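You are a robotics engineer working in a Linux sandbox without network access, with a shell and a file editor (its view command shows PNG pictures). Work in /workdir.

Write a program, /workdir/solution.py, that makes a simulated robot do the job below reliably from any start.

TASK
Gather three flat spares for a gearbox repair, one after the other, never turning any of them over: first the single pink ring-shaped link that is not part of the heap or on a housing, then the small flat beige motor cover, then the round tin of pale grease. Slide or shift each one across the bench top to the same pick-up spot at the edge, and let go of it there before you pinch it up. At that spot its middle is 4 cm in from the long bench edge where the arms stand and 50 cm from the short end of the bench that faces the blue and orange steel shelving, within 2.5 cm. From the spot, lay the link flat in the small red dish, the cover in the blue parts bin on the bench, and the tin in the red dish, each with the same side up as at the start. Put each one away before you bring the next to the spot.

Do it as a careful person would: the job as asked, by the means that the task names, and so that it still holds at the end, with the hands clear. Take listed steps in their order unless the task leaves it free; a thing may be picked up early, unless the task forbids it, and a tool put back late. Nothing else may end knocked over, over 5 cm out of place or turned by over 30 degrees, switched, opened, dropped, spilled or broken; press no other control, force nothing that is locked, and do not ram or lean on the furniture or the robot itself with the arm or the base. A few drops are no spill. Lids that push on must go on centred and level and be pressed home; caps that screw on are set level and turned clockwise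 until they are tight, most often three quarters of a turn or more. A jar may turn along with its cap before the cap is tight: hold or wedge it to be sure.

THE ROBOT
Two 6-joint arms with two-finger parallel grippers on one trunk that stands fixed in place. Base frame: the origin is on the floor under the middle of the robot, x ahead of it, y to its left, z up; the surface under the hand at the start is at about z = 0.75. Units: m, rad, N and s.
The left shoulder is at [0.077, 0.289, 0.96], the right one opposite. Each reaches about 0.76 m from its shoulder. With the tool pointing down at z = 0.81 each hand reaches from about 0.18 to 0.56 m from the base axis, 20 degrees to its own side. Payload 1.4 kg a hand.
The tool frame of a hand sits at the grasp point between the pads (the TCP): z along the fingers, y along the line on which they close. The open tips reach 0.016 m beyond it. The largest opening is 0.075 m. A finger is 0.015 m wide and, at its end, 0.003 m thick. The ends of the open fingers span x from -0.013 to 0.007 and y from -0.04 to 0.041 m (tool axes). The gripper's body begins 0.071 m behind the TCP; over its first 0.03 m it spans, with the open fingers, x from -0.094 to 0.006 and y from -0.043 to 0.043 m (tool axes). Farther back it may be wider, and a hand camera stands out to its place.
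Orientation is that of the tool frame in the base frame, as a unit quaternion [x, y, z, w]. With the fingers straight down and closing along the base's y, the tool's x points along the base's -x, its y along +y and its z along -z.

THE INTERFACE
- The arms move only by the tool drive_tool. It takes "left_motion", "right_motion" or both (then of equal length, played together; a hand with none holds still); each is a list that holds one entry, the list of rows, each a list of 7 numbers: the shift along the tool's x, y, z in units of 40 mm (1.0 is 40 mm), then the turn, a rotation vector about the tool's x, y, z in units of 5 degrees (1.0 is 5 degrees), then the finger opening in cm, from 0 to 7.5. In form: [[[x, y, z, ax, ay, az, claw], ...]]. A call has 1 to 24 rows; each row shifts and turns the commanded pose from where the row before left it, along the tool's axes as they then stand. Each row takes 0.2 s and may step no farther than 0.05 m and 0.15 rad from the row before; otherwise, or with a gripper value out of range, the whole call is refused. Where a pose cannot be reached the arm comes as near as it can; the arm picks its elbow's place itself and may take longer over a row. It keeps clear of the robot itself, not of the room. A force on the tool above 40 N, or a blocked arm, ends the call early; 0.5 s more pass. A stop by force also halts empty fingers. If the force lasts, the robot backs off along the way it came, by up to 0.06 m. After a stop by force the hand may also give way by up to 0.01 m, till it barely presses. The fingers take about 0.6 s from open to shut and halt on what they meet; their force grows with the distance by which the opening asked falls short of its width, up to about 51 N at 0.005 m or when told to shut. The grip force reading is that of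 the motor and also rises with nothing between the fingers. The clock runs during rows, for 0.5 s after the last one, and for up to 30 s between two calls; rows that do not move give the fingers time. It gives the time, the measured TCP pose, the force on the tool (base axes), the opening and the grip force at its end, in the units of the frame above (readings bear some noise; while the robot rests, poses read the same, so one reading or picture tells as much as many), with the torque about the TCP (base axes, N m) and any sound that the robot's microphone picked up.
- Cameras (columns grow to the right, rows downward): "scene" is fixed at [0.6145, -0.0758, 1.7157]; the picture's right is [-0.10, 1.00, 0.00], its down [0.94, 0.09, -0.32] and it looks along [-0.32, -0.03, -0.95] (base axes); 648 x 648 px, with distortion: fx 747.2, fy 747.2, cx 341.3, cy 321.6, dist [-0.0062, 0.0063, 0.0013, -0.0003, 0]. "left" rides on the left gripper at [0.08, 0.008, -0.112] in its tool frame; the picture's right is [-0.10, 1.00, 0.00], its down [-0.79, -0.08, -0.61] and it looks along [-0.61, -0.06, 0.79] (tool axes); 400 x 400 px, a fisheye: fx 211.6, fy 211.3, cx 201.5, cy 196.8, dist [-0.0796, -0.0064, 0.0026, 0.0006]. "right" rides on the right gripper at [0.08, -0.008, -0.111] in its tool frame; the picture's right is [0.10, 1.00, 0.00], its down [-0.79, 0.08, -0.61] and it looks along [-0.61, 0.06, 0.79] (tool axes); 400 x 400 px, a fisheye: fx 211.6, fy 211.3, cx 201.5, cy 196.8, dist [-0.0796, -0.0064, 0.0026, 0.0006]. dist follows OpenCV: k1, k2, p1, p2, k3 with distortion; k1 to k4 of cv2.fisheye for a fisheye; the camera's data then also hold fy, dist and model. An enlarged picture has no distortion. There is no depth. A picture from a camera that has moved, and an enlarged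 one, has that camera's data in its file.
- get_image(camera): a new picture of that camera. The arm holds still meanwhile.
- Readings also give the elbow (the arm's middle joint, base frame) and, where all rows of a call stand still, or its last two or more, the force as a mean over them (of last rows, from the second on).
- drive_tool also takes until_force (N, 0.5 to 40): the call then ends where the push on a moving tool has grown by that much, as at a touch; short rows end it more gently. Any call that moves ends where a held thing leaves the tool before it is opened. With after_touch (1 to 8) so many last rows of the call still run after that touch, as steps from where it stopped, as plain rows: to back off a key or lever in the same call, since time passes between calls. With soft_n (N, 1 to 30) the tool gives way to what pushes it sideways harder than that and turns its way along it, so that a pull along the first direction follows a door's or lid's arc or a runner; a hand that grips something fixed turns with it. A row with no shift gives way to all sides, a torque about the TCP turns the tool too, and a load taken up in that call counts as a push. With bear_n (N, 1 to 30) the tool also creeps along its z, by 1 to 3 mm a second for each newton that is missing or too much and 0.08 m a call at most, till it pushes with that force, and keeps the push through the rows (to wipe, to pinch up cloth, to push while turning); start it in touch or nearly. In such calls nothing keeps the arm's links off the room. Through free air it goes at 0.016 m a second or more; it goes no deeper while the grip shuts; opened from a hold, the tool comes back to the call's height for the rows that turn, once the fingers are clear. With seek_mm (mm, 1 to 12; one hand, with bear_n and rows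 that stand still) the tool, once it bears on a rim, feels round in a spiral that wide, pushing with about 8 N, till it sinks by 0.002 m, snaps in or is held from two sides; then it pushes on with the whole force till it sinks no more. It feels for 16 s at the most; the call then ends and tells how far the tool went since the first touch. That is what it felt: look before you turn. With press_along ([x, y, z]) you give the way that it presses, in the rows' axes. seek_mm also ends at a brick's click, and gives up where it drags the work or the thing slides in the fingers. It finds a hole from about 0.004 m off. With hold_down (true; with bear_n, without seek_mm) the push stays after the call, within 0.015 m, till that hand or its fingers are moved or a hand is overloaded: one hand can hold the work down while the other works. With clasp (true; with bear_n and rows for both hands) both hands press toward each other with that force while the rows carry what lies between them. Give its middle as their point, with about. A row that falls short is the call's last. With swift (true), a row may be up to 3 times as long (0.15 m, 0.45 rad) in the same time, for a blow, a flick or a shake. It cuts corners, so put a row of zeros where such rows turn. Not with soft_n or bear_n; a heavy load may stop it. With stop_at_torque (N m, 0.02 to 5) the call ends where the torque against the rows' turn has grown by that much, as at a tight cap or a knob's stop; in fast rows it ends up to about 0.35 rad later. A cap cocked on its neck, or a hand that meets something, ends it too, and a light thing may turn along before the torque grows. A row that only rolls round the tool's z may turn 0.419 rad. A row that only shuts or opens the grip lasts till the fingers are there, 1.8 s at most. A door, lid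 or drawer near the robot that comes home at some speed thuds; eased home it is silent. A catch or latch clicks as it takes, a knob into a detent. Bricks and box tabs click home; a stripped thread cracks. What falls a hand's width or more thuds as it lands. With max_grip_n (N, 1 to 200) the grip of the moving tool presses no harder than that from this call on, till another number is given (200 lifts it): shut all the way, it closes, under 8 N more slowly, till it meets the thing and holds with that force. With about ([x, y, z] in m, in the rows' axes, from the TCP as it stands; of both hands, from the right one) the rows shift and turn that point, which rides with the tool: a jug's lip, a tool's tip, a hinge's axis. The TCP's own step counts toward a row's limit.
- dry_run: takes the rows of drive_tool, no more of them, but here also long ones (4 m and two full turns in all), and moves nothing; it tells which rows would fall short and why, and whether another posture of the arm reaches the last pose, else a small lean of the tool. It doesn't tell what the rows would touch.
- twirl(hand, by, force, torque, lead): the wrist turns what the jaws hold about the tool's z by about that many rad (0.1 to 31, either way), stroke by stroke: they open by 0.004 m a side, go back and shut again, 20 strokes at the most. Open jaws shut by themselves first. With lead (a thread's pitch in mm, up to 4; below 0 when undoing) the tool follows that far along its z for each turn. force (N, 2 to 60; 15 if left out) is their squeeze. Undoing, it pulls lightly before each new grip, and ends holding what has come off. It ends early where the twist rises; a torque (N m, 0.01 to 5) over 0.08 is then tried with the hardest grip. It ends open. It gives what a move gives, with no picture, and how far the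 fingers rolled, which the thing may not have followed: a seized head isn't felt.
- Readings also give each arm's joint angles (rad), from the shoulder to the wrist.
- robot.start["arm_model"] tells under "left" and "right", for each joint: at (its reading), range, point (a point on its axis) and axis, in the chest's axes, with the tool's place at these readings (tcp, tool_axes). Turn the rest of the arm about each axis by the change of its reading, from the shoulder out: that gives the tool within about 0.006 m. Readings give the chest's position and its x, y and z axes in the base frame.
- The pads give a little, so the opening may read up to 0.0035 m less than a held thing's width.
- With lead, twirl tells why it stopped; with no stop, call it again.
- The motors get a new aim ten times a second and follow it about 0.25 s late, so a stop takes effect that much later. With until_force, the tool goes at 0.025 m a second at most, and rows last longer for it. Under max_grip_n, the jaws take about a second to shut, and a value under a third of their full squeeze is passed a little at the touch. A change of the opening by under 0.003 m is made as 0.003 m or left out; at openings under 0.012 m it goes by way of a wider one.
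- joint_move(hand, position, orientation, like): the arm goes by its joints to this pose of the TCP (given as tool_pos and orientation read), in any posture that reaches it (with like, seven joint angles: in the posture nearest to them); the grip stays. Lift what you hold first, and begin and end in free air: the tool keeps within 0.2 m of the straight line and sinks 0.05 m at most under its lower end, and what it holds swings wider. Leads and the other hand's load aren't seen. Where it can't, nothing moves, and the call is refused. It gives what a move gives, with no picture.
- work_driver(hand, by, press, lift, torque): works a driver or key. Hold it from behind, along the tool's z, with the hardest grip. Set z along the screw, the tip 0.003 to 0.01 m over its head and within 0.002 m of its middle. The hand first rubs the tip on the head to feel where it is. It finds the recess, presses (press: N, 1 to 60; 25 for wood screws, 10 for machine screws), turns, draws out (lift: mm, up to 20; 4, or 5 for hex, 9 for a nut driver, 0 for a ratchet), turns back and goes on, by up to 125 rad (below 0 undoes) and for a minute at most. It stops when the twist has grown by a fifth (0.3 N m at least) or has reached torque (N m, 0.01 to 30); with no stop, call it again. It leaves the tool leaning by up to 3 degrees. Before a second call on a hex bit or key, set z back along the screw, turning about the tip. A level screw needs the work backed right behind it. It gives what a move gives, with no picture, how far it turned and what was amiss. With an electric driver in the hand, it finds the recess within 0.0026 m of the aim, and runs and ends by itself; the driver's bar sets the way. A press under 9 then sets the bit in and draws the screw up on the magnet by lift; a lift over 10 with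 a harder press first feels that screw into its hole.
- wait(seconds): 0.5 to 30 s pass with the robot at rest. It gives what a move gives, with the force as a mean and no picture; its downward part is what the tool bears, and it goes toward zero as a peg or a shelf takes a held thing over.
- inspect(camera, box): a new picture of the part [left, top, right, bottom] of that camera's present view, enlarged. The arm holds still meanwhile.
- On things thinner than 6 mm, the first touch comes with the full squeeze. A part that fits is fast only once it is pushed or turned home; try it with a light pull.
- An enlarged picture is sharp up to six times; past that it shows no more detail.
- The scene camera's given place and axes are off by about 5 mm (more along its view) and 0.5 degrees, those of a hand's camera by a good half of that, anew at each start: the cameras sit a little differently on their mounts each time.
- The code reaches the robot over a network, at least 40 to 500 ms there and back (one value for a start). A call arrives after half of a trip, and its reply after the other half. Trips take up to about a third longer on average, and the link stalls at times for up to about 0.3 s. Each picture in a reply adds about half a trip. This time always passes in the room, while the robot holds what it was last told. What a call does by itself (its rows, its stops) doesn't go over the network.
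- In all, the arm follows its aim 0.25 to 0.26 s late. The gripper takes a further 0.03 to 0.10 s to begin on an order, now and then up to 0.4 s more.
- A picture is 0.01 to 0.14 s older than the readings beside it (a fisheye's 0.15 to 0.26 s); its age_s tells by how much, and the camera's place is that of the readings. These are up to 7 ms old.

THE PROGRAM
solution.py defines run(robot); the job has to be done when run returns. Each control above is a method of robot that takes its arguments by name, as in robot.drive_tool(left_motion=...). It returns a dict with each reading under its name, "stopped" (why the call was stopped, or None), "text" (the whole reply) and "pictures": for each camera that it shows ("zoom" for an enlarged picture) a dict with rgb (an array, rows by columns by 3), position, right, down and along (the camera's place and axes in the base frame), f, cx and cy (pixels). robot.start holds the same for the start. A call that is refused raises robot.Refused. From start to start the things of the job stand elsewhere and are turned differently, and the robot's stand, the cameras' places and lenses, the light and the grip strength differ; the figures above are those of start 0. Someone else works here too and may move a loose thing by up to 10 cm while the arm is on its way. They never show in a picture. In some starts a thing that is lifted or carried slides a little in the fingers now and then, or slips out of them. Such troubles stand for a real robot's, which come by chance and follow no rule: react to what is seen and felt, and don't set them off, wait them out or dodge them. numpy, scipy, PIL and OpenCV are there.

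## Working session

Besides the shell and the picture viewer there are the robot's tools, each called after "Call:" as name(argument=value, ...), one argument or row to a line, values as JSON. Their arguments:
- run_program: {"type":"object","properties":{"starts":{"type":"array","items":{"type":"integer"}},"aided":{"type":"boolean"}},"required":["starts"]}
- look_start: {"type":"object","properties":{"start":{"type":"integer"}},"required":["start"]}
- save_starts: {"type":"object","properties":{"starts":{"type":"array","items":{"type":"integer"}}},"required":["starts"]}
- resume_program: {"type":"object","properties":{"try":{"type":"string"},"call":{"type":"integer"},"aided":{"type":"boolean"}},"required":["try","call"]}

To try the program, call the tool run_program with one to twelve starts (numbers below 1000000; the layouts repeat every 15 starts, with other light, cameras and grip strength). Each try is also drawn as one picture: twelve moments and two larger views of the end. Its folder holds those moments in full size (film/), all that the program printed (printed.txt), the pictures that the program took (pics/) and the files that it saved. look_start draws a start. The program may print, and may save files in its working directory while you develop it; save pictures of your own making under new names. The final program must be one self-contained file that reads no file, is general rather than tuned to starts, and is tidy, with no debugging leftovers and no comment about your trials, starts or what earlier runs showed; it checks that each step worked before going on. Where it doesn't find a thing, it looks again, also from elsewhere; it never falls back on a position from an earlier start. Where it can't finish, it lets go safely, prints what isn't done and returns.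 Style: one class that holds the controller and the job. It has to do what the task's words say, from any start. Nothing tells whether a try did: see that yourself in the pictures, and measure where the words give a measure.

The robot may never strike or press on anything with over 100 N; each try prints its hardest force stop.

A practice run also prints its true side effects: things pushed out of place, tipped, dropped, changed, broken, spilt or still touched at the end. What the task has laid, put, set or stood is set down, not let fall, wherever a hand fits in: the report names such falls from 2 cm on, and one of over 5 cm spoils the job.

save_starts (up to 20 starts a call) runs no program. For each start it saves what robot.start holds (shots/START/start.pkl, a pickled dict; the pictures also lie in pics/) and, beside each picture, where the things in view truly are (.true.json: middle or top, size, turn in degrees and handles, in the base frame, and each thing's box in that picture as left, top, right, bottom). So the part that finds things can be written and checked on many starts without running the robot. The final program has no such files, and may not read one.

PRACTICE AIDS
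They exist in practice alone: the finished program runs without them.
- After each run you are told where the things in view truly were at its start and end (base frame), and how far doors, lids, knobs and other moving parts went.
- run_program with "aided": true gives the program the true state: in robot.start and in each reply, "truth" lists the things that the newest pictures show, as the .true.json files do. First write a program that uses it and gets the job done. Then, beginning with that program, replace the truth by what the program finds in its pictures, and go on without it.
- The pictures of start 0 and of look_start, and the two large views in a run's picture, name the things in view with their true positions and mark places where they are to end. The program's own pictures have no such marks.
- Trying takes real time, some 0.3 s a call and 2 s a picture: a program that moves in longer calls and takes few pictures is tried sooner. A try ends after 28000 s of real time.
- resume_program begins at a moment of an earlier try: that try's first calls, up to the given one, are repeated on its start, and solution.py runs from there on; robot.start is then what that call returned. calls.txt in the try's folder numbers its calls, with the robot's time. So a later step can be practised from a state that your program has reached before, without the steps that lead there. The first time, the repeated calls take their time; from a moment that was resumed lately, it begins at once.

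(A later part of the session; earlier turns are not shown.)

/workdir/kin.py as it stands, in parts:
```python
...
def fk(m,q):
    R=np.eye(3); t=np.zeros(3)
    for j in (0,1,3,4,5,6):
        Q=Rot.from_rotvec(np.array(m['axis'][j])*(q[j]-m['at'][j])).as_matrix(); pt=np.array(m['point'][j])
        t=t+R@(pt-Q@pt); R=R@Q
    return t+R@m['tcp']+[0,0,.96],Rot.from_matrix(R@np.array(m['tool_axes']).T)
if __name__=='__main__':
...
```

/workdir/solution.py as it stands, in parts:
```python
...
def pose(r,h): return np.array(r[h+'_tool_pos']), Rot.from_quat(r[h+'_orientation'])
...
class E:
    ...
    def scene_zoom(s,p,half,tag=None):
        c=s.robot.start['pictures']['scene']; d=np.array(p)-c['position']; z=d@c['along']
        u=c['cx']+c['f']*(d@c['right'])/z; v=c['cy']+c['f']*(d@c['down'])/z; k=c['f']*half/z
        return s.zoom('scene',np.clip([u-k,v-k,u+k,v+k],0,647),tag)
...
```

```bash
cd /workdir
cat > p1_geometry.py <<'EOF'
"""Gather a link, a motor cover and a grease tin by way of a pick-up spot at the bench edge.

The scene camera maps the bench. Each hand camera is fitted to that map, which tells where the
fingertips truly are. All positions are in the frame of that map.

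A place (of a thing) is [x, y, z of its foot, yaw, side], where side is -1 for the mirror image.
A pose (of a hand) is [x, y, z of the fingertips, yaw, lean]. The hand's own axes are: toward the
heels of the wedge-shaped fingers, along the closing line, and up. A positive lean lifts the heels.
"""
import itertools
from types import SimpleNamespace

import cv2
import numpy as np
from scipy import ndimage
from scipy.optimize import least_squares
from scipy.spatial.transform import Rotation

# The job
ORDER = (("link", "dish"), ("cover", "bin"), ("tin", "dish"))
SPOT_FROM_EDGE = 0.04
SPOT_FROM_END = 0.50
SPOT_TOLERANCE = 0.012
STEPS_PER_SPARE = 12

# The robot and its bench; the shelving stands off the bench's end on the robot's right
BENCH_Z = 0.75
TRAVEL_Z = BENCH_Z + 0.105
FLOOR_THICKNESS = 0.004
WALL_THICKNESS = 0.003
SIDES = {"left": 1, "right": -1}
PLATE_FRONT, PLATE_TOP = 0.17, 0.895
TIP_IN_TOOL = np.array([0.0015, 0.0, 0.016])
TIP_CORNER_IN_TOOL = np.array([0.0066, 0.0, 0.0157])
TIP_HALF_WIDTH, TIP_THICKNESS = 0.0055, 0.002
HAND_TO_TOOL = np.diag([-1.0, 1.0, -1.0])
FULL_OPENING = 0.075
RELEASE_OPENING = 0.007
LEANS = np.radians([-20, -10, 0, 7, 14, 21, 28])


def rounded_box(length, width, radius, z, centre=(0.0, 0.0)):
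    """Points round a level rectangle with rounded corners."""
    corners = []
    for quarter, sign in enumerate(((1, 1), (-1, 1), (-1, -1), (1, -1))):
        angle = (np.linspace(0, 1, 7) + quarter) * np.pi / 2
        middle = np.add(centre, np.multiply(sign, [length / 2 - radius, width / 2 - radius]))
        corners.append(middle + radius * np.c_[np.cos(angle), np.sin(angle)])
    flat = np.vstack(corners)
    return np.c_[flat, np.full(len(flat), z)]


def disc(radius, z, centre=(0.0, 0.0)):
    return rounded_box(2 * radius, 2 * radius, radius, z, centre)


# size, foot, radius and height give a thing's bulk; body holds the corners of its coloured part.
# A spare is pinched across its width, hold ahead of its middle, with the tips at tip_height.
THINGS = {
    "dish": SimpleNamespace(
        size=(0.100, 0.070), foot=(0.086, 0.056), radius=0.007, height=0.025, hollow=True,
        body=np.vstack([rounded_box(0.0995, 0.0695, 0.006, 0.025), rounded_box(0.086, 0.056, 0.006, 0)])),
    "bin": SimpleNamespace(
        size=(0.200, 0.150), foot=(0.192, 0.142), radius=0.007, height=0.075, hollow=True,
        body=np.vstack([rounded_box(0.199, 0.149, 0.006, 0.075), rounded_box(0.191, 0.141, 0.006, 0)])),
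    "link": SimpleNamespace(
        size=(0.030, 0.0166), foot=(0.030, 0.0166), radius=0.004, height=0.003, hollow=False,
        body=np.vstack([disc(0.0039, 0.0015, (-0.0109, 0.0044)), disc(0.0027, 0.0015, (0.0121, 0.0056)),
                        disc(0.0074, 0.0015, (0.0030, -0.0009)), disc(0.0074, 0.0015, (0.0052, 0.0007))]),
        hold=0.004, tip_height=0.0, opening=0.030, grip=15, lean_cost=12.0),
    "cover": SimpleNamespace(
        size=(0.056, 0.036), foot=(0.056, 0.036), radius=0.004, height=0.012, hollow=False,
        body=np.vstack([rounded_box(0.052, 0.035, 0.002, z) for z in (0.0045, 0.012)]),
        hold=0.0, tip_height=0.003, opening=0.052, grip=20, lean_cost=2.0),
    "tin": SimpleNamespace(
        size=(0.042, 0.042), foot=(0.042, 0.042), radius=0.021, height=0.020, hollow=False,
        body=disc(0.020, 0.0194),
        hold=0.0, tip_height=0.007, opening=0.058, grip=20, lean_cost=2.0),
}


# ---------------------------------------------------------------- geometry

def wrap(angle):
    return (angle + np.pi) % (2 * np.pi) - np.pi


def heading(yaw):
    return np.stack([np.cos(yaw), np.sin(yaw)], axis=-1)


def distance(a, b):
    """The level distance between two points, places or poses."""
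    return float(np.hypot(a[0] - b[0], a[1] - b[1]))


def at_height(pose, z):
    return np.r_[pose[:2], z, pose[3:]]


def raised(pose, by):
    return at_height(pose, pose[2] + by)


def put(points, place):
    """Points of a thing, from its own frame to the map."""
    cos, sin = heading(place[3])
    return (points * [1, place[4], 1]) @ np.array([[cos, sin, 0], [-sin, cos, 0], [0, 0, 1]]) + place[:3]


def hand_axes(poses):
    """The hand's axes as matrix columns, for one pose or many."""
    return Rotation.from_euler("ZY", np.asarray(poses)[..., 3:5] * [1, -1]).as_matrix()


def hand_points(gap):
    """Points that outline the fingers, the gripper's body and its camera, in the hand's axes."""
    points = []
    for up in (0, 0.005, 0.010, 0.015, 0.021, 0.028, 0.036, 0.045, 0.055, 0.066, 0.082):
        heel = np.interp(up, (0, 0.045, 0.057, 0.066), (TIP_HALF_WIDTH, 0.048, 0.064, 0.096))
        thickness = np.interp(up, (0, 0.027, 0.066, 0.082), (0.003, 0.0075, 0.029, 0.034))
        for ahead in np.linspace(-TIP_HALF_WIDTH, heel, 2 + int(heel / 0.012)):
            for across in (gap / 2, gap / 2 + thickness):
                points += [(ahead, across, up), (ahead, -across, up)]
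    points += itertools.product(np.linspace(-0.006, 0.096, 7), np.linspace(-0.047, 0.047, 7), (0.082,))
    points += itertools.product((-0.11, -0.093, -0.075), (-0.02, 0.02), (0.122, 0.14))
    return np.array(points)


def held_points(name, flip):
    """Points round the foot of a pinched spare, from the fingertips, in level axes under the hand."""
    thing = THINGS[name]
    rim = rounded_box(*thing.size, thing.radius, -thing.tip_height, (-thing.hold * flip, 0))
    return np.vstack([rim, (rim + np.roll(rim, 1, axis=0)) / 2])


def box_distance(points, place, half_length, half_width, radius):
    """The level distance from a rounded rectangle at a place; below zero inside."""
    cos, sin = heading(place[3])
    x, y = points[..., 0] - place[0], points[..., 1] - place[1]
    along = np.abs(x * cos + y * sin) - half_length + radius
    across = np.abs(y * cos - x * sin) - half_width + radius
    return prism_distance(along, across) - radius


def prism_distance(beside, above):
    return np.hypot(np.maximum(beside, 0), np.maximum(above, 0)) + np.minimum(np.maximum(beside, above), 0)


def thing_distance(points, name, place):
    """The distance from a thing, or from the walls of a container; below zero within."""
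    thing = THINGS[name]
    up = points[..., 2] - place[2]
    share = np.clip(up / thing.height, 0, 1)
    halves = [(foot + (top - foot) * share) / 2 for foot, top in zip(thing.foot, thing.size)]
    beside = box_distance(points, place, *halves, thing.radius)
    if thing.hollow:
        beside = np.abs(beside + WALL_THICKNESS / 2) - WALL_THICKNESS / 2
    return prism_distance(beside, up - thing.height)


def lies_in(point, container, place):
    thing = THINGS[container]
    return box_distance(np.asarray(point), place, thing.size[0] / 2, thing.size[1] / 2, thing.radius) < 0


def pinch_pose(name, place, yaw, lean):
    """The hand's pose for pinching a spare that lies at a place."""
    thing = THINGS[name]
    z = place[2] + thing.tip_height + TIP_HALF_WIDTH * abs(np.sin(lean))
    return np.r_[place[:2] + thing.hold * heading(place[3]), z, yaw, lean]


def between(start, end, step=0.015, turn=0.12):
    """Evenly spaced poses after start, up to end."""
    change = end - start
    count = int(np.ceil(max(np.linalg.norm(change[:3]) / step, np.linalg.norm(change[3:]) / turn, 1)))
    return start + np.outer(np.arange(1, count + 1) / count, change)


def arm_shape(model, chest):
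    """The lengths that decide an arm's reach, from its joint model."""
    points, axes = np.array(model["point"]), np.array(model["axis"])
    wrist = points[6] + axes[6] * ((points[5] - points[6]) @ axes[6])
    in_tool = np.array(model["tool_axes"]) @ (wrist - model["tcp"]) - TIP_IN_TOOL
    return SimpleNamespace(
        base=points[0, :2] + chest[:2],
        shoulder=(distance(points[1], points[0]), points[1, 2] + chest[2]),
        length=np.linalg.norm(points[3] - points[1]) + np.linalg.norm(points[4] - points[3]),
        wrist=HAND_TO_TOOL @ in_tool,
        wrist_link=np.linalg.norm(wrist - points[4]))


def stretch_and_roll(shape, poses):
    """For each pose: the share of its full length to which the arm stretches, and the wrist's roll."""
    axes = hand_axes(poses)
    wrist = poses[:, :3] + axes @ shape.wrist
    outward = wrist[:, :2] - shape.base
    radius = np.linalg.norm(outward, axis=1)
    tilt = np.arctan2((axes[:, :2, 2] * outward).sum(axis=1) / radius, axes[:, 2, 2])
    span = np.hypot(radius + shape.wrist_link * np.sin(tilt) - shape.shoulder[0],
                    wrist[:, 2] + shape.wrist_link * np.cos(tilt) - shape.shoulder[1])
    return span / shape.length, poses[:, 3] - np.arctan2(outward[:, 1], outward[:, 0])

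EOF
cat > p2_vision.py <<'EOF'

# ---------------------------------------------------------------- pictures

def make_view(picture):
    """A picture with its lens, its pose and its colours measured against the bench top's."""
    view = SimpleNamespace(
        position=np.array(picture["position"], float),
        axes=Rotation.from_matrix(np.column_stack([picture[k] for k in ("right", "down", "along")])).as_matrix(),
        focal=np.array([picture["f"], picture.get("fy", picture["f"])], float),
        centre=np.array([picture["cx"], picture["cy"]], float) - 0.5,
        fisheye=picture.get("model") == "fisheye",
        dist=np.array(picture.get("dist", np.zeros(5)), float))
    colour = np.log(np.asarray(picture["rgb"], np.float32) + 4)
    colour -= bench_colour(view, colour)
    view.red, view.blue = colour[..., 0] - colour[..., 1], colour[..., 2] - colour[..., 1]
    view.light = np.exp(colour.max(axis=2))
    view.grey = np.hypot(view.red, view.blue) < 0.22
    view.dark = view.grey & (view.light < 0.42)
    return view


def bench_colour(view, colour):
    """The typical logarithmic colour of the well-lit bench top in a picture."""
    rows, columns = np.mgrid[2:colour.shape[0]:5, 2:colour.shape[1]:5].reshape(2, -1)
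    hits = on_level(view, np.c_[columns, rows], BENCH_Z)
    near = (hits[:, 0] > 0.2) & (hits[:, 0] < 0.75) & (np.abs(hits[:, 1]) < 0.5)
    samples = colour[rows, columns][near if near.sum() > 100 else slice(None)]
    white = np.zeros(3, np.float32)
    for spread in (0.38, 0.12):
        plain = samples[np.ptp(samples - white, axis=1) < spread]
        if len(plain) < 20:
            break
        white = np.median(plain[plain[:, 1] >= np.percentile(plain[:, 1], 60)], axis=0)
    return white


def project(view, points):
    """The pixels at which points of the map appear."""
    local = (np.atleast_2d(points) - view.position) @ view.axes
    if view.fisheye:
        radius = np.hypot(local[:, 0], local[:, 1]) + 1e-12
        angle = np.arctan2(radius, local[:, 2])
        bent = angle * np.polyval([*view.dist[::-1], 1], angle ** 2)
        flat = local[:, :2] * (bent / radius)[:, None]
    else:
        flat = cv2.projectPoints(local, np.zeros(3), np.zeros(3), np.eye(3), view.dist)[0][:, 0]
    return flat * view.focal + view.centre


def rays(view, pixels):
    """Unit directions in the map through pixels."""
    flat = (np.asarray(pixels, float) - view.centre) / view.focal
    if view.fisheye:
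        angle = bent = np.hypot(flat[:, 0], flat[:, 1]) + 1e-12
        for _ in range(12):
            angle = bent / np.polyval([*view.dist[::-1], 1], np.minimum(angle, 1.6) ** 2)
        local = np.c_[flat * (np.sin(angle) / bent)[:, None], np.cos(angle)]
    else:
        local = np.c_[cv2.undistortPoints(flat[:, None], np.eye(3), view.dist)[:, 0], np.ones(len(flat))]
    return local / np.linalg.norm(local, axis=1, keepdims=True) @ view.axes.T


def on_level(view, pixels, z):
    """Where the rays through pixels meet a level; far off for those that do not."""
    directions = rays(view, pixels)
    return view.position + directions * ((z - view.position[2]) / np.minimum(directions[:, 2], -1e-3))[:, None]


def sample(image, pixels, beyond):
    return ndimage.map_coordinates(image, [pixels[:, 1], pixels[:, 0]], order=1, cval=beyond, output=float)


def hull_of(corners, eye):
    """Those corners of a convex body that make its outline as seen from above, in order."""
    offsets = corners - eye
    return corners[cv2.convexHull(np.float32(offsets[:, :2] / offsets[:, 2:]), returnPoints=False)[:, 0]]


def miss_angles(corners, eye, directions):
    """By what angle each ray passes a convex body; below zero where it hits."""
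    offsets = hull_of(corners, eye) - eye
    normals = np.cross(offsets, np.roll(offsets, 1, axis=0))
    lengths = np.linalg.norm(normals, axis=1)
    normals = normals[lengths > 1e-9] / lengths[lengths > 1e-9, None]
    normals *= -np.sign(normals @ offsets.mean(axis=0))[:, None]
    return (directions @ normals.T).max(axis=1)


def silhouette(view, name, place, margin=0):
    """The mask of the pixels that a thing at a place would cover, grown by a margin in pixels."""
    hull = hull_of(put(THINGS[name].body, place), view.position)
    border = np.linspace(hull, np.roll(hull, -1, axis=0), 4, endpoint=False, axis=1).reshape(-1, 3)
    pixels = np.clip(project(view, border), -2000, 2000)
    mask = cv2.fillPoly(np.zeros(view.light.shape, np.uint8), [np.int32(np.round(pixels * 16))], 1, shift=4)
    return cv2.dilate(mask, np.ones((2 * margin + 1,) * 2)) > 0


def colour_match(view, name, places):
    """An image that exceeds 1 where a pixel has the thing's colour."""
    red, blue = view.red, view.blue
    if name == "bin":
        return np.where(blue > 0.1, blue - red, 0) / 0.4
    if name in ("dish", "link"):
        redness = np.where(blue > -0.5 * red - 0.05, red, 0)
        if name == "dish":
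            return redness / 0.33
        if "dish" in places:
            redness[silhouette(view, "dish", places["dish"], 1)] = 0
        return redness / 0.18
    yellowness = np.where((blue < 0.03 - red) & (view.light > 0.3), red - blue, 0)
    if name == "cover":
        return yellowness / 0.27
    deep = cv2.dilate(cv2.erode(np.uint8(yellowness > 0.38), np.ones((3, 3))), np.ones((9, 9))) > 0
    return np.where(deep | (view.light < 0.6), 0, yellowness) / 0.12


def colour_blobs(view, name, places):
    """The patches of a thing's colour: each one's mask, and the part of its border that is in plain sight."""
    match = np.float32(colour_match(view, name, places))
    labels, _ = ndimage.label(match > 1, np.ones((3, 3)))
    unclear = cv2.dilate(np.uint8(view.dark), np.ones((5, 5)), borderType=cv2.BORDER_CONSTANT, borderValue=1)
    for label, (rows, columns) in enumerate(ndimage.find_objects(labels), 1):
        if np.count_nonzero(labels[rows, columns] == label) < 20:
            continue
        window = np.s_[max(rows.start - 2, 0):rows.stop + 2, max(columns.start - 2, 0):columns.stop + 2]
        own = np.where(np.isin(labels[window], (0, label)), np.minimum(match[window], 2), 0)
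        fine = cv2.resize(np.float32(own), None, fx=4, fy=4, interpolation=cv2.INTER_LINEAR) > 1
        contours = cv2.findContours(np.uint8(fine), cv2.RETR_EXTERNAL, cv2.CHAIN_APPROX_NONE)[0]
        if not contours:
            continue
        contour = max(contours, key=len)
        if name == "link":
            contour = cv2.convexHull(contour)
        border = (contour[:, 0] + 0.5) / 4 - 0.5 + [window[1].start, window[0].start]
        mask = cv2.fillPoly(np.zeros(match.shape, np.uint8), [np.int32(np.round(border * 16))], 1, shift=4) > 0
        plain = border[sample(unclear, border, 1) < 0.5]
        if len(plain) >= 6:
            yield SimpleNamespace(mask=mask, border=border, plain=plain[::1 + len(plain) // 80],
                                  solidity=np.mean(match[mask] > 1))


def fit_place(view, name, guess, pixels):
    """The place near a guess at which a thing's outline runs through the pixels, and the misfit in pixels."""
    directions = rays(view, pixels)

    def place_for(change):
        return guess + [change[0], change[1], 0, change[2], 0]

    def misfit(change):
        angles = miss_angles(put(THINGS[name].body, place_for(change)), view.position, directions)
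        return np.r_[angles * view.focal[0], change * [30, 30, 1]]

    fit = least_squares(misfit, np.zeros(3), loss="soft_l1", x_scale=[0.005, 0.005, 0.2], max_nfev=25)
    return place_for(fit.x * [1, 1, name != "tin"]), float(np.mean(np.abs(fit.fun[:-3])))


def overlap(view, name, place, blob):
    """How well a blob and a thing at a place cover each other, from 0 to 1, leaving out what is hidden."""
    expected = silhouette(view, name, place)
    seen = np.count_nonzero(expected & blob.mask)
    if seen < 0.4 * np.count_nonzero(expected):
        return 0.0
    return seen / np.count_nonzero(blob.mask | (expected & ~view.dark))


def foot_level(name, point, places):
    """The height of what lies under a spare: a container's floor or the bench."""
    inside = not THINGS[name].hollow and any(
        lies_in(point, container, places[container]) for container in ("dish", "bin") if container in places)
    return BENCH_Z + FLOOR_THICKNESS * inside


def find(view, name, places):
    """Where in the arms' reach a thing may be, as (overlap, place), the likeliest first."""
    thing = THINGS[name]
    found = []
    for blob in colour_blobs(view, name, places):
        flat = on_level(view, blob.border, BENCH_Z + thing.height)
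        middle, sides, angle = cv2.minAreaRect(np.float32(flat[:, :2]))
        if not (0.15 < middle[0] < 0.8 and abs(middle[1]) < 0.5 and 0.6 < max(sides) / thing.size[0] < 1.7):
            continue
        if name == "link" and blob.solidity > 0.92:
            continue
        yaw = np.radians(angle + 90 * (sides[0] < sides[1]))
        turns = {"link": (0, np.pi), "tin": (0,)}.get(name, (0, np.pi / 2))
        z = foot_level(name, middle, places)
        fits = [fit_place(view, name, np.array([*middle, z, yaw + turn, side]), blob.plain)
                for turn in turns for side in ((1, -1) if name == "link" else (1,))]
        place = min(fits, key=lambda fit: fit[1])[0]
        found.append((overlap(view, name, place, blob), place))
    return sorted(found, key=lambda entry: -entry[0])


def border_near(view, name, places, margin):
    """The plain border of the blob that best covers the place where a thing is expected, or None."""
    expected = silhouette(view, name, places[name])
    zone = silhouette(view, name, places[name], margin)
    area = np.count_nonzero(expected)
    blobs = [blob for blob in colour_blobs(view, name, places)
             if 0.15 * area < np.count_nonzero(blob.mask & zone) and np.count_nonzero(blob.mask) < 2.2 * area]
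    if not blobs:
        return None
    return max(blobs, key=lambda blob: np.count_nonzero(blob.mask & zone)).plain


def trace_edge(view, starts, way):
    """Pixels at which the bench top ends, going from each start along a way."""
    shares = np.linspace(0, 1, int(np.linalg.norm(way) / 0.0005))
    pixels = []
    for start in starts:
        path = project(view, np.c_[start + np.outer(shares, way), np.full(len(shares), BENCH_Z)])
        run = np.r_[0, np.cumsum(np.linalg.norm(np.diff(path, axis=0), axis=1))]
        path = np.stack([np.interp(np.arange(0, run[-1], 0.5), run, axis) for axis in path.T], axis=1)
        if len(path) < 40:
            continue
        light = sample(view.light, path, np.nan)
        windows = np.lib.stride_tricks.sliding_window_view(np.where(sample(view.grey, path, 0) > 0.5, light, np.nan), 24)
        inner, outer = windows[:, :8].min(axis=1), windows[:, 13:].max(axis=1)
        drops = np.nonzero((inner > 0.6) & (outer < 0.78 * inner))[0]
        if len(drops):
            fall = windows[drops[0], 6:18]
            half = (fall[0] + fall.min()) / 2
            step = int(np.argmax(fall < half))
            past = (half - fall[step]) / max(fall[step - 1] - fall[step], 1e-6)
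            index = drops[0] + 6 + step
            pixels.append(path[index] + past * (path[index - 1] - path[index]))
    return np.reshape(pixels, (-1, 2))


def fit_line(along, across, max_slope):
    """The line across = offset + slope * along that most points keep to: (offset, slope, its points)."""
    best = np.zeros(len(along), bool)
    for i, j in itertools.combinations(range(len(along)), 2):
        if abs(along[j] - along[i]) > 0.04:
            slope = (across[j] - across[i]) / (along[j] - along[i])
            close = np.abs(across - across[i] - slope * (along - along[i])) < 0.003
            if abs(slope) < max_slope and close.sum() > best.sum():
                best = close
    if best.sum() < 8:
        return None
    slope, offset = np.polyfit(along[best], across[best], 1)
    return offset, slope, best


def find_long_edge(view):
    """Two points of the bench edge at which the arms stand, or None."""
    starts = [(0.42, y) for y in np.arange(-0.46, 0.5, 0.015)]
    pixels = trace_edge(view, starts, np.array([-0.28, 0]))
    if len(pixels) < 8:
        return None
    pixels = pixels[np.abs(on_level(view, pixels, PLATE_TOP)[:, 0] - PLATE_FRONT) > 0.012]
    points = on_level(view, pixels, BENCH_Z) if len(pixels) else np.zeros((0, 3))
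    line = fit_line(points[:, 1], points[:, 0], 0.2)
    if line is None or np.ptp(points[line[2], 1]) < 0.25:
        return None
    return np.array([[line[0] + line[1] * y, y, BENCH_Z] for y in (-0.3, 0.3)])


def edge_axes(edge):
    """Unit directions into the bench and along its long edge, to the left."""
    along = (edge[1] - edge[0])[:2] / distance(edge[1], edge[0])
    return np.array([along[1], -along[0]]), along


def find_corner(view, edge):
    """Where the long edge meets the short end on the robot's right, or None."""
    inward, along = edge_axes(edge)
    starts = [edge[0, :2] + inset * inward for inset in np.arange(0.02, 0.25, 0.008)]
    pixels = trace_edge(view, starts, -0.45 * along)
    if len(pixels) < 8:
        return None
    offsets = on_level(view, pixels, BENCH_Z)[:, :2] - edge[0, :2]
    line = fit_line(offsets @ inward, offsets @ along, 0.06)
    if line is None or line[2].sum() < 12:
        return None
    return edge[0, :2] + along * np.median(offsets[line[2]] @ along)


def fit_camera(view, pivot, bodies, edge, edge_pixels, spread):
    """Move a view so that it agrees with the map: the shift, the turn about a pivot, and the misfits in pixels.

    bodies holds (corners, border pixels) by name; spread is the shift and the turn to be expected.
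    """
    sights = {name: (corners, rays(view, pixels)) for name, (corners, pixels) in bodies.items()}
    edge_rays = rays(view, edge_pixels)

    def misses(change):
        turn = Rotation.from_rotvec(change[3:]).as_matrix()
        eye = pivot + change[:3] + turn @ (view.position - pivot)
        angles = {name: miss_angles(corners, eye, directions @ turn.T) for name, (corners, directions) in sights.items()}
        if len(edge_rays):
            normal = np.cross(*(edge - eye))
            angles["edge"] = edge_rays @ turn.T @ normal / np.linalg.norm(normal)
        return {name: angle * view.focal[0] for name, angle in angles.items()}

    def misfit(change, scale):
        damped = [np.sign(miss) * scale * np.sqrt(np.log1p((miss / scale) ** 2) * 12 / max(len(miss), 30)) / 0.5
                  for miss in misses(change).values()]
        return np.concatenate([*damped, change / np.repeat(spread, 3)])

    change = np.zeros(6)
    for scale in (6.0, 2.0, 0.7):
        change = least_squares(misfit, change, args=(scale,), x_scale=np.repeat([0.005, 0.03], 3), max_nfev=20).x
    turn = Rotation.from_rotvec(change[3:]).as_matrix()
    misfits = {name: float(np.median(np.abs(miss))) for name, miss in misses(change).items()}
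    view.position, view.axes = pivot + change[:3] + turn @ (view.position - pivot), turn @ view.axes
    return change[:3], turn, misfits


def camera_from_fingertips(view, tool_axes, gap):
    """The hand camera's position in its tool frame, from the two fingertips in its picture, or None."""
    labels, _ = ndimage.label(cv2.morphologyEx(np.uint8(view.dark), cv2.MORPH_OPEN, np.ones((3, 3))))
    rows, columns = np.nonzero(np.isin(labels, labels[-1][labels[-1] > 0]))
    if len(rows) < 100:
        return None
    directions = rays(view, np.c_[columns, rows]) @ tool_axes
    pitch = np.arctan2(directions[:, 0], directions[:, 2])
    across = directions[:, 1] / np.hypot(directions[:, 0], directions[:, 2])
    tips = []
    for finger in (across < 0, across > 0):
        if finger.sum() < 50:
            return None
        end = finger & (pitch > pitch[finger].max() - 0.006)
        tips.append((pitch[finger].max(), across[end].mean()))
    (pitch_a, across_a), (pitch_b, across_b) = tips
    if abs(pitch_a - pitch_b) > 0.015:
        return None
    reach, pitch = (gap + TIP_THICKNESS) / (across_b - across_a), (pitch_a + pitch_b) / 2
    return TIP_CORNER_IN_TOOL - reach * np.array([np.sin(pitch), (across_a + across_b) / 2, np.cos(pitch)])

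EOF
cat p1_geometry.py p2_vision.py > lib.py
cat > t_scene.py <<'EOF'
from lib import *
import pickle, json, sys, time
NAME={'crank link':'link','motor cover':'cover','grease tin':'tin','reject dish':'dish','pin bin':'bin'}
cam=sys.argv[1]
for i in range(int(sys.argv[2]),int(sys.argv[3])):
    s=pickle.load(open(f'shots/{i}/start.pkl','rb')); T={}
    for c in('scene','left','right'):
        for t in json.load(open(f'shots/{i%15}/pics/000_{c}.true.json'))['things']+json.load(open(f'shots/{i}/pics/000_{c}.true.json'))['things']:
            if 'centre' in t and t['name'] in NAME: T[NAME[t['name']]]=t
            if 'strip' in t['name']: ex,ey=t['top'][0]-.135,t['top'][1]-.85
    t0=time.time(); v=make_view(s['pictures'][cam]); P={}; out=f'{i:2d}'
    for n in THINGS:
        f=find(v,n,P)
        if f and f[0][0]>.6: P[n]=f[0][1]
        out+=f' {n[0]}:'+'/'.join(f"{o:.2f}({distance(p,T[n]['centre'])*1000:.0f})" if n in T else f'{o:.2f}' for o,p in f[:3])
        if n=='link' and f: out+=f"[{f[0][1][4]:.0f},{np.degrees(wrap(f[0][1][3]-np.radians(T[n]['yaw']))):.0f}]"
    e=find_long_edge(v); c=find_corner(v,e) if e is not None else None
    print(out,'E',None if e is None else np.round((e[:,0]-ex)*1000),'C',None if c is None else np.round((c[1]-ey)*1000),f'{time.time()-t0:.1f}s')
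EOF
python3 t_scene.py scene 0 60
```

```text
 0 d:0.97(4) b:0.98(4) l:0.88(6)/0.50(255)/0.35(264)[1,16] c:0.96(6)/0.79(542) t:0.98(6)/0.00(437)/0.00(435) E [-4.  3.] C None 0.6s
 1 d:0.97(9) b:0.98(10) l:0.92(10)/0.49(223)[1,16] c:0.94(9)/0.80(402)/0.49(395) t:0.98(10) E [-4. -8.] C 8.0 0.4s
 2 d:0.98(12) b:0.99(12) l:0.92(13)/0.49(254)/0.35(268)[1,16] c:0.95(11)/0.78(490)/0.69(487) t:0.98(10)/0.00(577) E [-9. -8.] C None 0.4s
 3 d:0.97(13) b:0.00(19) l:0.92(11)[1,16] c:0.95(13) t:0.99(12) E [11.  8.] C None 0.3s
 4 d:0.94(13) b:0.98(14) l:0.91(13)/0.49(269)[1,15] c:0.95(12)/0.60(520)/0.49(484) t:0.97(12)/0.62(100) E [-11.  -7.] C None 0.4s
 5 d:0.98(2) b:0.99(2) l:0.94(3)/0.54(265)[1,17] c:0.92(1)/0.78(547)/0.49(532) t:0.97(1)/0.00(334)/0.00(386) E [-0.  3.] C -0.0 0.4s
 6 d:0.97(14) b:0.99(13) l:0.90(16)/0.50(248)/0.38(228)[1,16] c:0.95(14)/0.79(506) t:0.96(16)/0.52(316)/0.00(279) E [2. 2.] C -12.0 0.5s
 7 d:0.96(2) b:0.83(4) l:0.85(5)/0.51(233)/0.35(237)[1,16] c:0.94(4)/0.88(517)/0.48(478) t:0.97(4) E [-5.  1.] C 4.0 0.4s
 8 d:0.98(1) b:0.99(2) l:0.95(1)[1,16] c:0.95(2) t:0.97(2) E [3. 3.] C None 0.2s
 9 d:0.96(13) b:0.98 l:0.86(15)/0.53(226)/0.37(243)[1,15] c:0.95(13)/0.78(558) t:0.95(12)/0.41(629)/0.00(648) E [4. 7.] C -13.0 0.5s
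10 d:0.97(5)/0.84(381) b:0.94(6) l:0.94(8)/0.50(293)[1,15] c:0.94(5)/0.68(505) t:0.94(5) E [4. 1.] C None 0.4s
11 d:0.98(11) b:0.98(12) l:0.90(14)/0.47(226)[1,16] c:0.91(12)/0.83(367)/0.76(429) t:0.99(11)/0.00(686)/0.00(688) E [-13. -11.] C -2.0 0.5s
12 d:0.80(5) b:0.75(7) l:0.93(3)/0.49(258)/0.37(292)[1,18] c:0.95(4)/0.73(563)/0.49(519) t:0.98(4) E [-0.  1.] C None 0.4s
13 d:0.97(9) b:0.97(10) l:0.90(9)/0.55(246)/0.33(293)[1,17] c:0.95(9)/0.72(492)/0.63(544) t:0.97(8)/0.00(460)/0.00(461) E None C None 0.5s
14 d:0.96(27) b:0.67(23) l:0.87(22)/0.51(250)/0.35(310)[1,22] c:0.95(25)/0.66(497)/0.50(458) t:0.97(26) E None C None 0.4s
15 d:0.98(2) b:0.99(6) l:0.96(5)/0.47(252)/0.35(253)[1,15] c:0.96(4)/0.76(541) t:0.98(4) E [-3.  6.] C None 0.4s
16 d:0.97(4) b:0.65(4) l:0.76(9)/0.51(234)/0.35(265)[1,68] c:0.94(3)/0.81(412)/0.48(409) t:0.94(4) E [ 0. -5.] C None 0.4s
17 d:0.97(10) b:0.99(9) l:0.94(12)/0.48(260)/0.38(282)[1,16] c:0.95(11)/0.86(502) t:0.96(10)/0.00(573) E [6. 7.] C -6.0 0.4s
18 d:0.96(6) b:0.96(7) l:0.89(3)/0.67(351)[1,16] c:0.93(4) t:0.91(4)/0.56(504) E [5. 3.] C None 0.3s
19 d:0.98(5)/0.93(389) b:0.98(4) l:0.92(4)/0.48(275)[1,15] c:0.96(4)/0.67(516)/0.49(487) t:0.98(4)/0.00(473)/0.00(476) E [-1. -2.] C None 0.5s
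20 d:0.95(8) b:0.62(11) l:0.90(6)/0.52(267)/0.35(308)[1,14] c:0.91(6)/0.68(555)/0.48(535) t:0.99(7) E [7. 0.] C None 0.4s
21 d:0.97(9) b:0.99(10) l:0.91(10)/0.52(236)/0.38(227)[1,14] c:0.94(9)/0.78(493) t:0.97(7)/0.39(324)/0.34(248) E [-15.  -7.] C -1.0 0.7s
22 d:0.98(8) b:0.94(10) l:0.97(10)/0.50(232)/0.36(235)[1,16] c:0.96(8)/0.74(517)/0.49(477) t:0.97(7) E [-0. -0.] C None 0.7s
23 d:0.97(7) b:0.99(8) l:0.97(8)[1,16] c:0.95(7) t:0.98(7) E [-4. -5.] C None 0.3s
24 d:0.97(9) b:0.98(13) l:0.90(6)/0.46(210)/0.39(226)[1,17] c:0.94(8)/0.77(534)/0.49(441) t:0.98(7)/0.00(243)/0.00(508) E [-5. -6.] C 12.0 0.5s
25 d:0.96(13) b:0.97(13) l:0.94(11)/0.52(283)[1,17] c:0.96(11)/0.74(572)/0.51(470) t:0.94(11)/0.83(505) E [ -8. -12.] C None 0.4s
26 d:0.98(5) b:0.98(6) l:0.93(5)/0.38(262)[1,17] c:0.93(5)/0.79(383)/0.73(437) t: E [8. 5.] C 3.0 0.3s
27 d:0.95(15) b:0.64(50) l:0.96(12)/0.36(282)[1,17] c:0.95(14)/0.78(612)/0.66(558) t:0.98(14) E None C None 0.4s
28 d:0.96(12) b:0.98(10) l:0.90(8)/0.51(256)[1,17] c:0.94(12) t:0.99(13) E [6. 6.] C None 0.3s
29 d:0.96(15) b:0.98(14) l:0.92(17)/0.51(284)[1,16] c:0.95(14)/0.75(487)/0.47(469) t:0.99(15)/0.46(462)/0.00(412) E [13. 12.] C 7.0 0.4s
30 d:0.97(3) b:0.99(3) l:0.91(0)/0.53(250)[1,16] c:0.95(3)/0.70(509) t:0.93(2) E [-2. -1.] C None 0.3s
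31 d:0.98(8) b:0.99(7) l:0.95(10)/0.45(241)[1,16] c:0.95(8)/0.77(419) t:0.97(8) E [7. 8.] C 4.0 0.4s
32 d:0.96(8) b:0.97(6) l:0.95(5)/0.54(263)[1,16] c:0.96(7) t:0.88(6) E [5. 7.] C 3.0 0.4s
33 d:0.94(2)/0.67(412) b:0.96(2) l:0.91(2)/0.59(316)[1,16] c:0.95(3)/0.65(560)/0.65(502) t:0.98(4)/0.00(198) E [2. 4.] C None 0.4s
34 d:0.96(14) b:0.75(45) l:0.95(14)/0.54(270)/0.27(323)[1,16] c:0.95(13)/0.49(476) t:0.94(13) E [-11. -14.] C None 0.4s
35 d:0.93(12) b:0.94(12) l:0.89(13)/0.75(292)/0.53(265)[1,17] c:0.93(12)/0.62(570)/0.48(540) t:0.98(12)/0.62(414) E [9. 7.] C None 0.4s
36 d:0.98(5) b:0.99(6) l:0.89(3)/0.60(247)/0.36(244)[1,16] c:0.94(6)/0.92(490)/0.51(491) t:0.99(5)/0.57(614) E [4. 3.] C None 0.4s
37 d:0.97(7) b:0.98(6) l:0.91(9)/0.47(249)/0.34(246)[1,15] c:0.95(9)/0.73(526) t:0.97(8)/0.56(589) E [7. 8.] C None 0.4s
38 d:0.96(4) b:0.98(5) l:0.90(6)/0.48(260)/0.34(291)[1,17] c:0.94(6)/0.86(552) t:0.93(5)/0.00(521) E [-4.  0.] C None 0.5s
39 d:0.97(10) b:0.99(9) l:0.91(13)/0.45(230)/0.39(238)[1,17] c:0.95(11)/0.77(557) t:0.98(11)/0.38(771)/0.00(724) E [3. 4.] C -11.0 0.5s
40 d:0.98(7) b:0.91(4) l:0.97(9)/0.58(319)/0.47(295)[1,17] c:0.93(9)/0.76(458)/0.60(495) t:0.81(8)/0.00(545) E [5. 0.] C None 0.4s
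41 d:0.97(2) b:0.99(2) l:0.86(4)/0.48(230)[1,16] c:0.95(1)/0.65(436) t:0.96(3)/0.65(596)/0.58(322) E [-2.  4.] C 4.0 0.4s
42 d:0.96(4) b:0.97(1) l:0.89(4)/0.55(263)[1,15] c:0.96(6)/0.73(553) t:0.91(6) E [-2. -7.] C None 0.3s
43 d:0.96(13)/0.94(357) b:0.96(13) l:0.87(16)/0.62(230)[1,17] c:0.93(13)/0.77(524)/0.47(478) t:0.97(13) E [-7. -6.] C -14.0 0.4s
44 d:0.98(1) b:0.99(4) l:0.96(3)/0.50(267)/0.38(325)[1,15] c:0.96(2)/0.76(477)/0.64(440) t:0.98(1)/0.00(515) E [-1.  3.] C 7.0 0.4s
45 d:0.96(4) b:0.99(4) l:0.89(2)/0.58(256)[1,16] c:0.95(4) t:0.98(4) E [-2. -2.] C None 0.3s
46 d:0.96(6) b:0.97(5) l:0.95(5)[1,16] c:0.95(7)/0.75(409) t:0.98(9)/0.51(192)/0.00(553) E [-7. -7.] C None 0.4s
47 d:0.96(6) b:0.95(7) l:0.90(6)/0.51(252)/0.35(277)[1,15] c:0.94(6)/0.81(489) t:0.98(6) E [-5. -4.] C None 0.4s
48 d:0.96(21) b:0.63(20) l:0.91(23)/0.44(294)[1,17] c:0.94(20)/0.75(548)/0.49(497) t:0.96(20) E [-21. -19.] C -3.0 0.3s
49 d:0.97(10) b:0.98(10) l:0.94(8)/0.53(273)/0.34(322)[1,15] c:0.94(9)/0.75(520)/0.49(491) t:0.98(10)/0.68(526)/0.00(232) E [-3. -1.] C None 0.4s
50 d:0.97(7) b:0.56(8) l:0.89(12)/0.34(300)[-1,-156] c:0.94(7)/0.76(556)/0.73(561) t:0.99(7)/0.59(555) E [7. 6.] C -5.0 0.4s
51 d:0.97(8) b:0.97(7) l:0.88(9)/0.48(256)[1,17] c:0.92(7)/0.74(505) t:0.96(9) E [3. 9.] C -4.0 0.3s
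52 d:0.96(1) b:0.99(3) l:0.90(3)[1,14] c:0.95(2) t:0.97(2)/0.67(186)/0.00(122) E [-5. -0.] C None 0.3s
53 d:0.97(4) b:0.97(7) l:0.94(3)/0.46(262)/0.36(295)[1,18] c:0.93(3)/0.85(559) t:0.93(1) E [7. 3.] C None 0.4s
54 d:0.98(10) b:0.99(9) l:0.94(13)/0.43(228)/0.37(246)[1,17] c:0.89(11)/0.74(555) t:0.97(12)/0.00(605)/0.00(553) E [10. 12.] C -3.0 0.4s
55 d:0.97(4)/0.40(357) b:0.99(5) l:0.85(2)/0.49(294)/0.36(328)[1,17] c:0.97(3)/0.88(496)/0.75(559) t:0.98(3)/0.00(491) E [-1. -1.] C None 0.4s
56 d:0.97(9) b:0.98(9) l:0.94(8)/0.48(240)[1,17] c:0.96(9) t:0.98(10) E [7. 8.] C 6.0 0.3s
57 d:0.97(10) b:0.79(9) l:0.93(7)/0.46(254)/0.37(277)[1,16] c:0.95(8)/0.68(490) t:0.98(8) E [-7. -5.] C -3.0 0.3s
58 d:0.97(14) b:0.90(13) l:0.93(11)/0.52(253)[1,17] c:0.96(14) t:0.97(14) E [10. 11.] C None 0.2s
59 d:0.96(7) b:0.98(7) l:0.96(11)/0.49(279)[1,17] c:0.95(8)/0.84(484)/0.48(463) t:0.99(8)/0.00(576) E [9. 8.] C 1.0 0.4s
```

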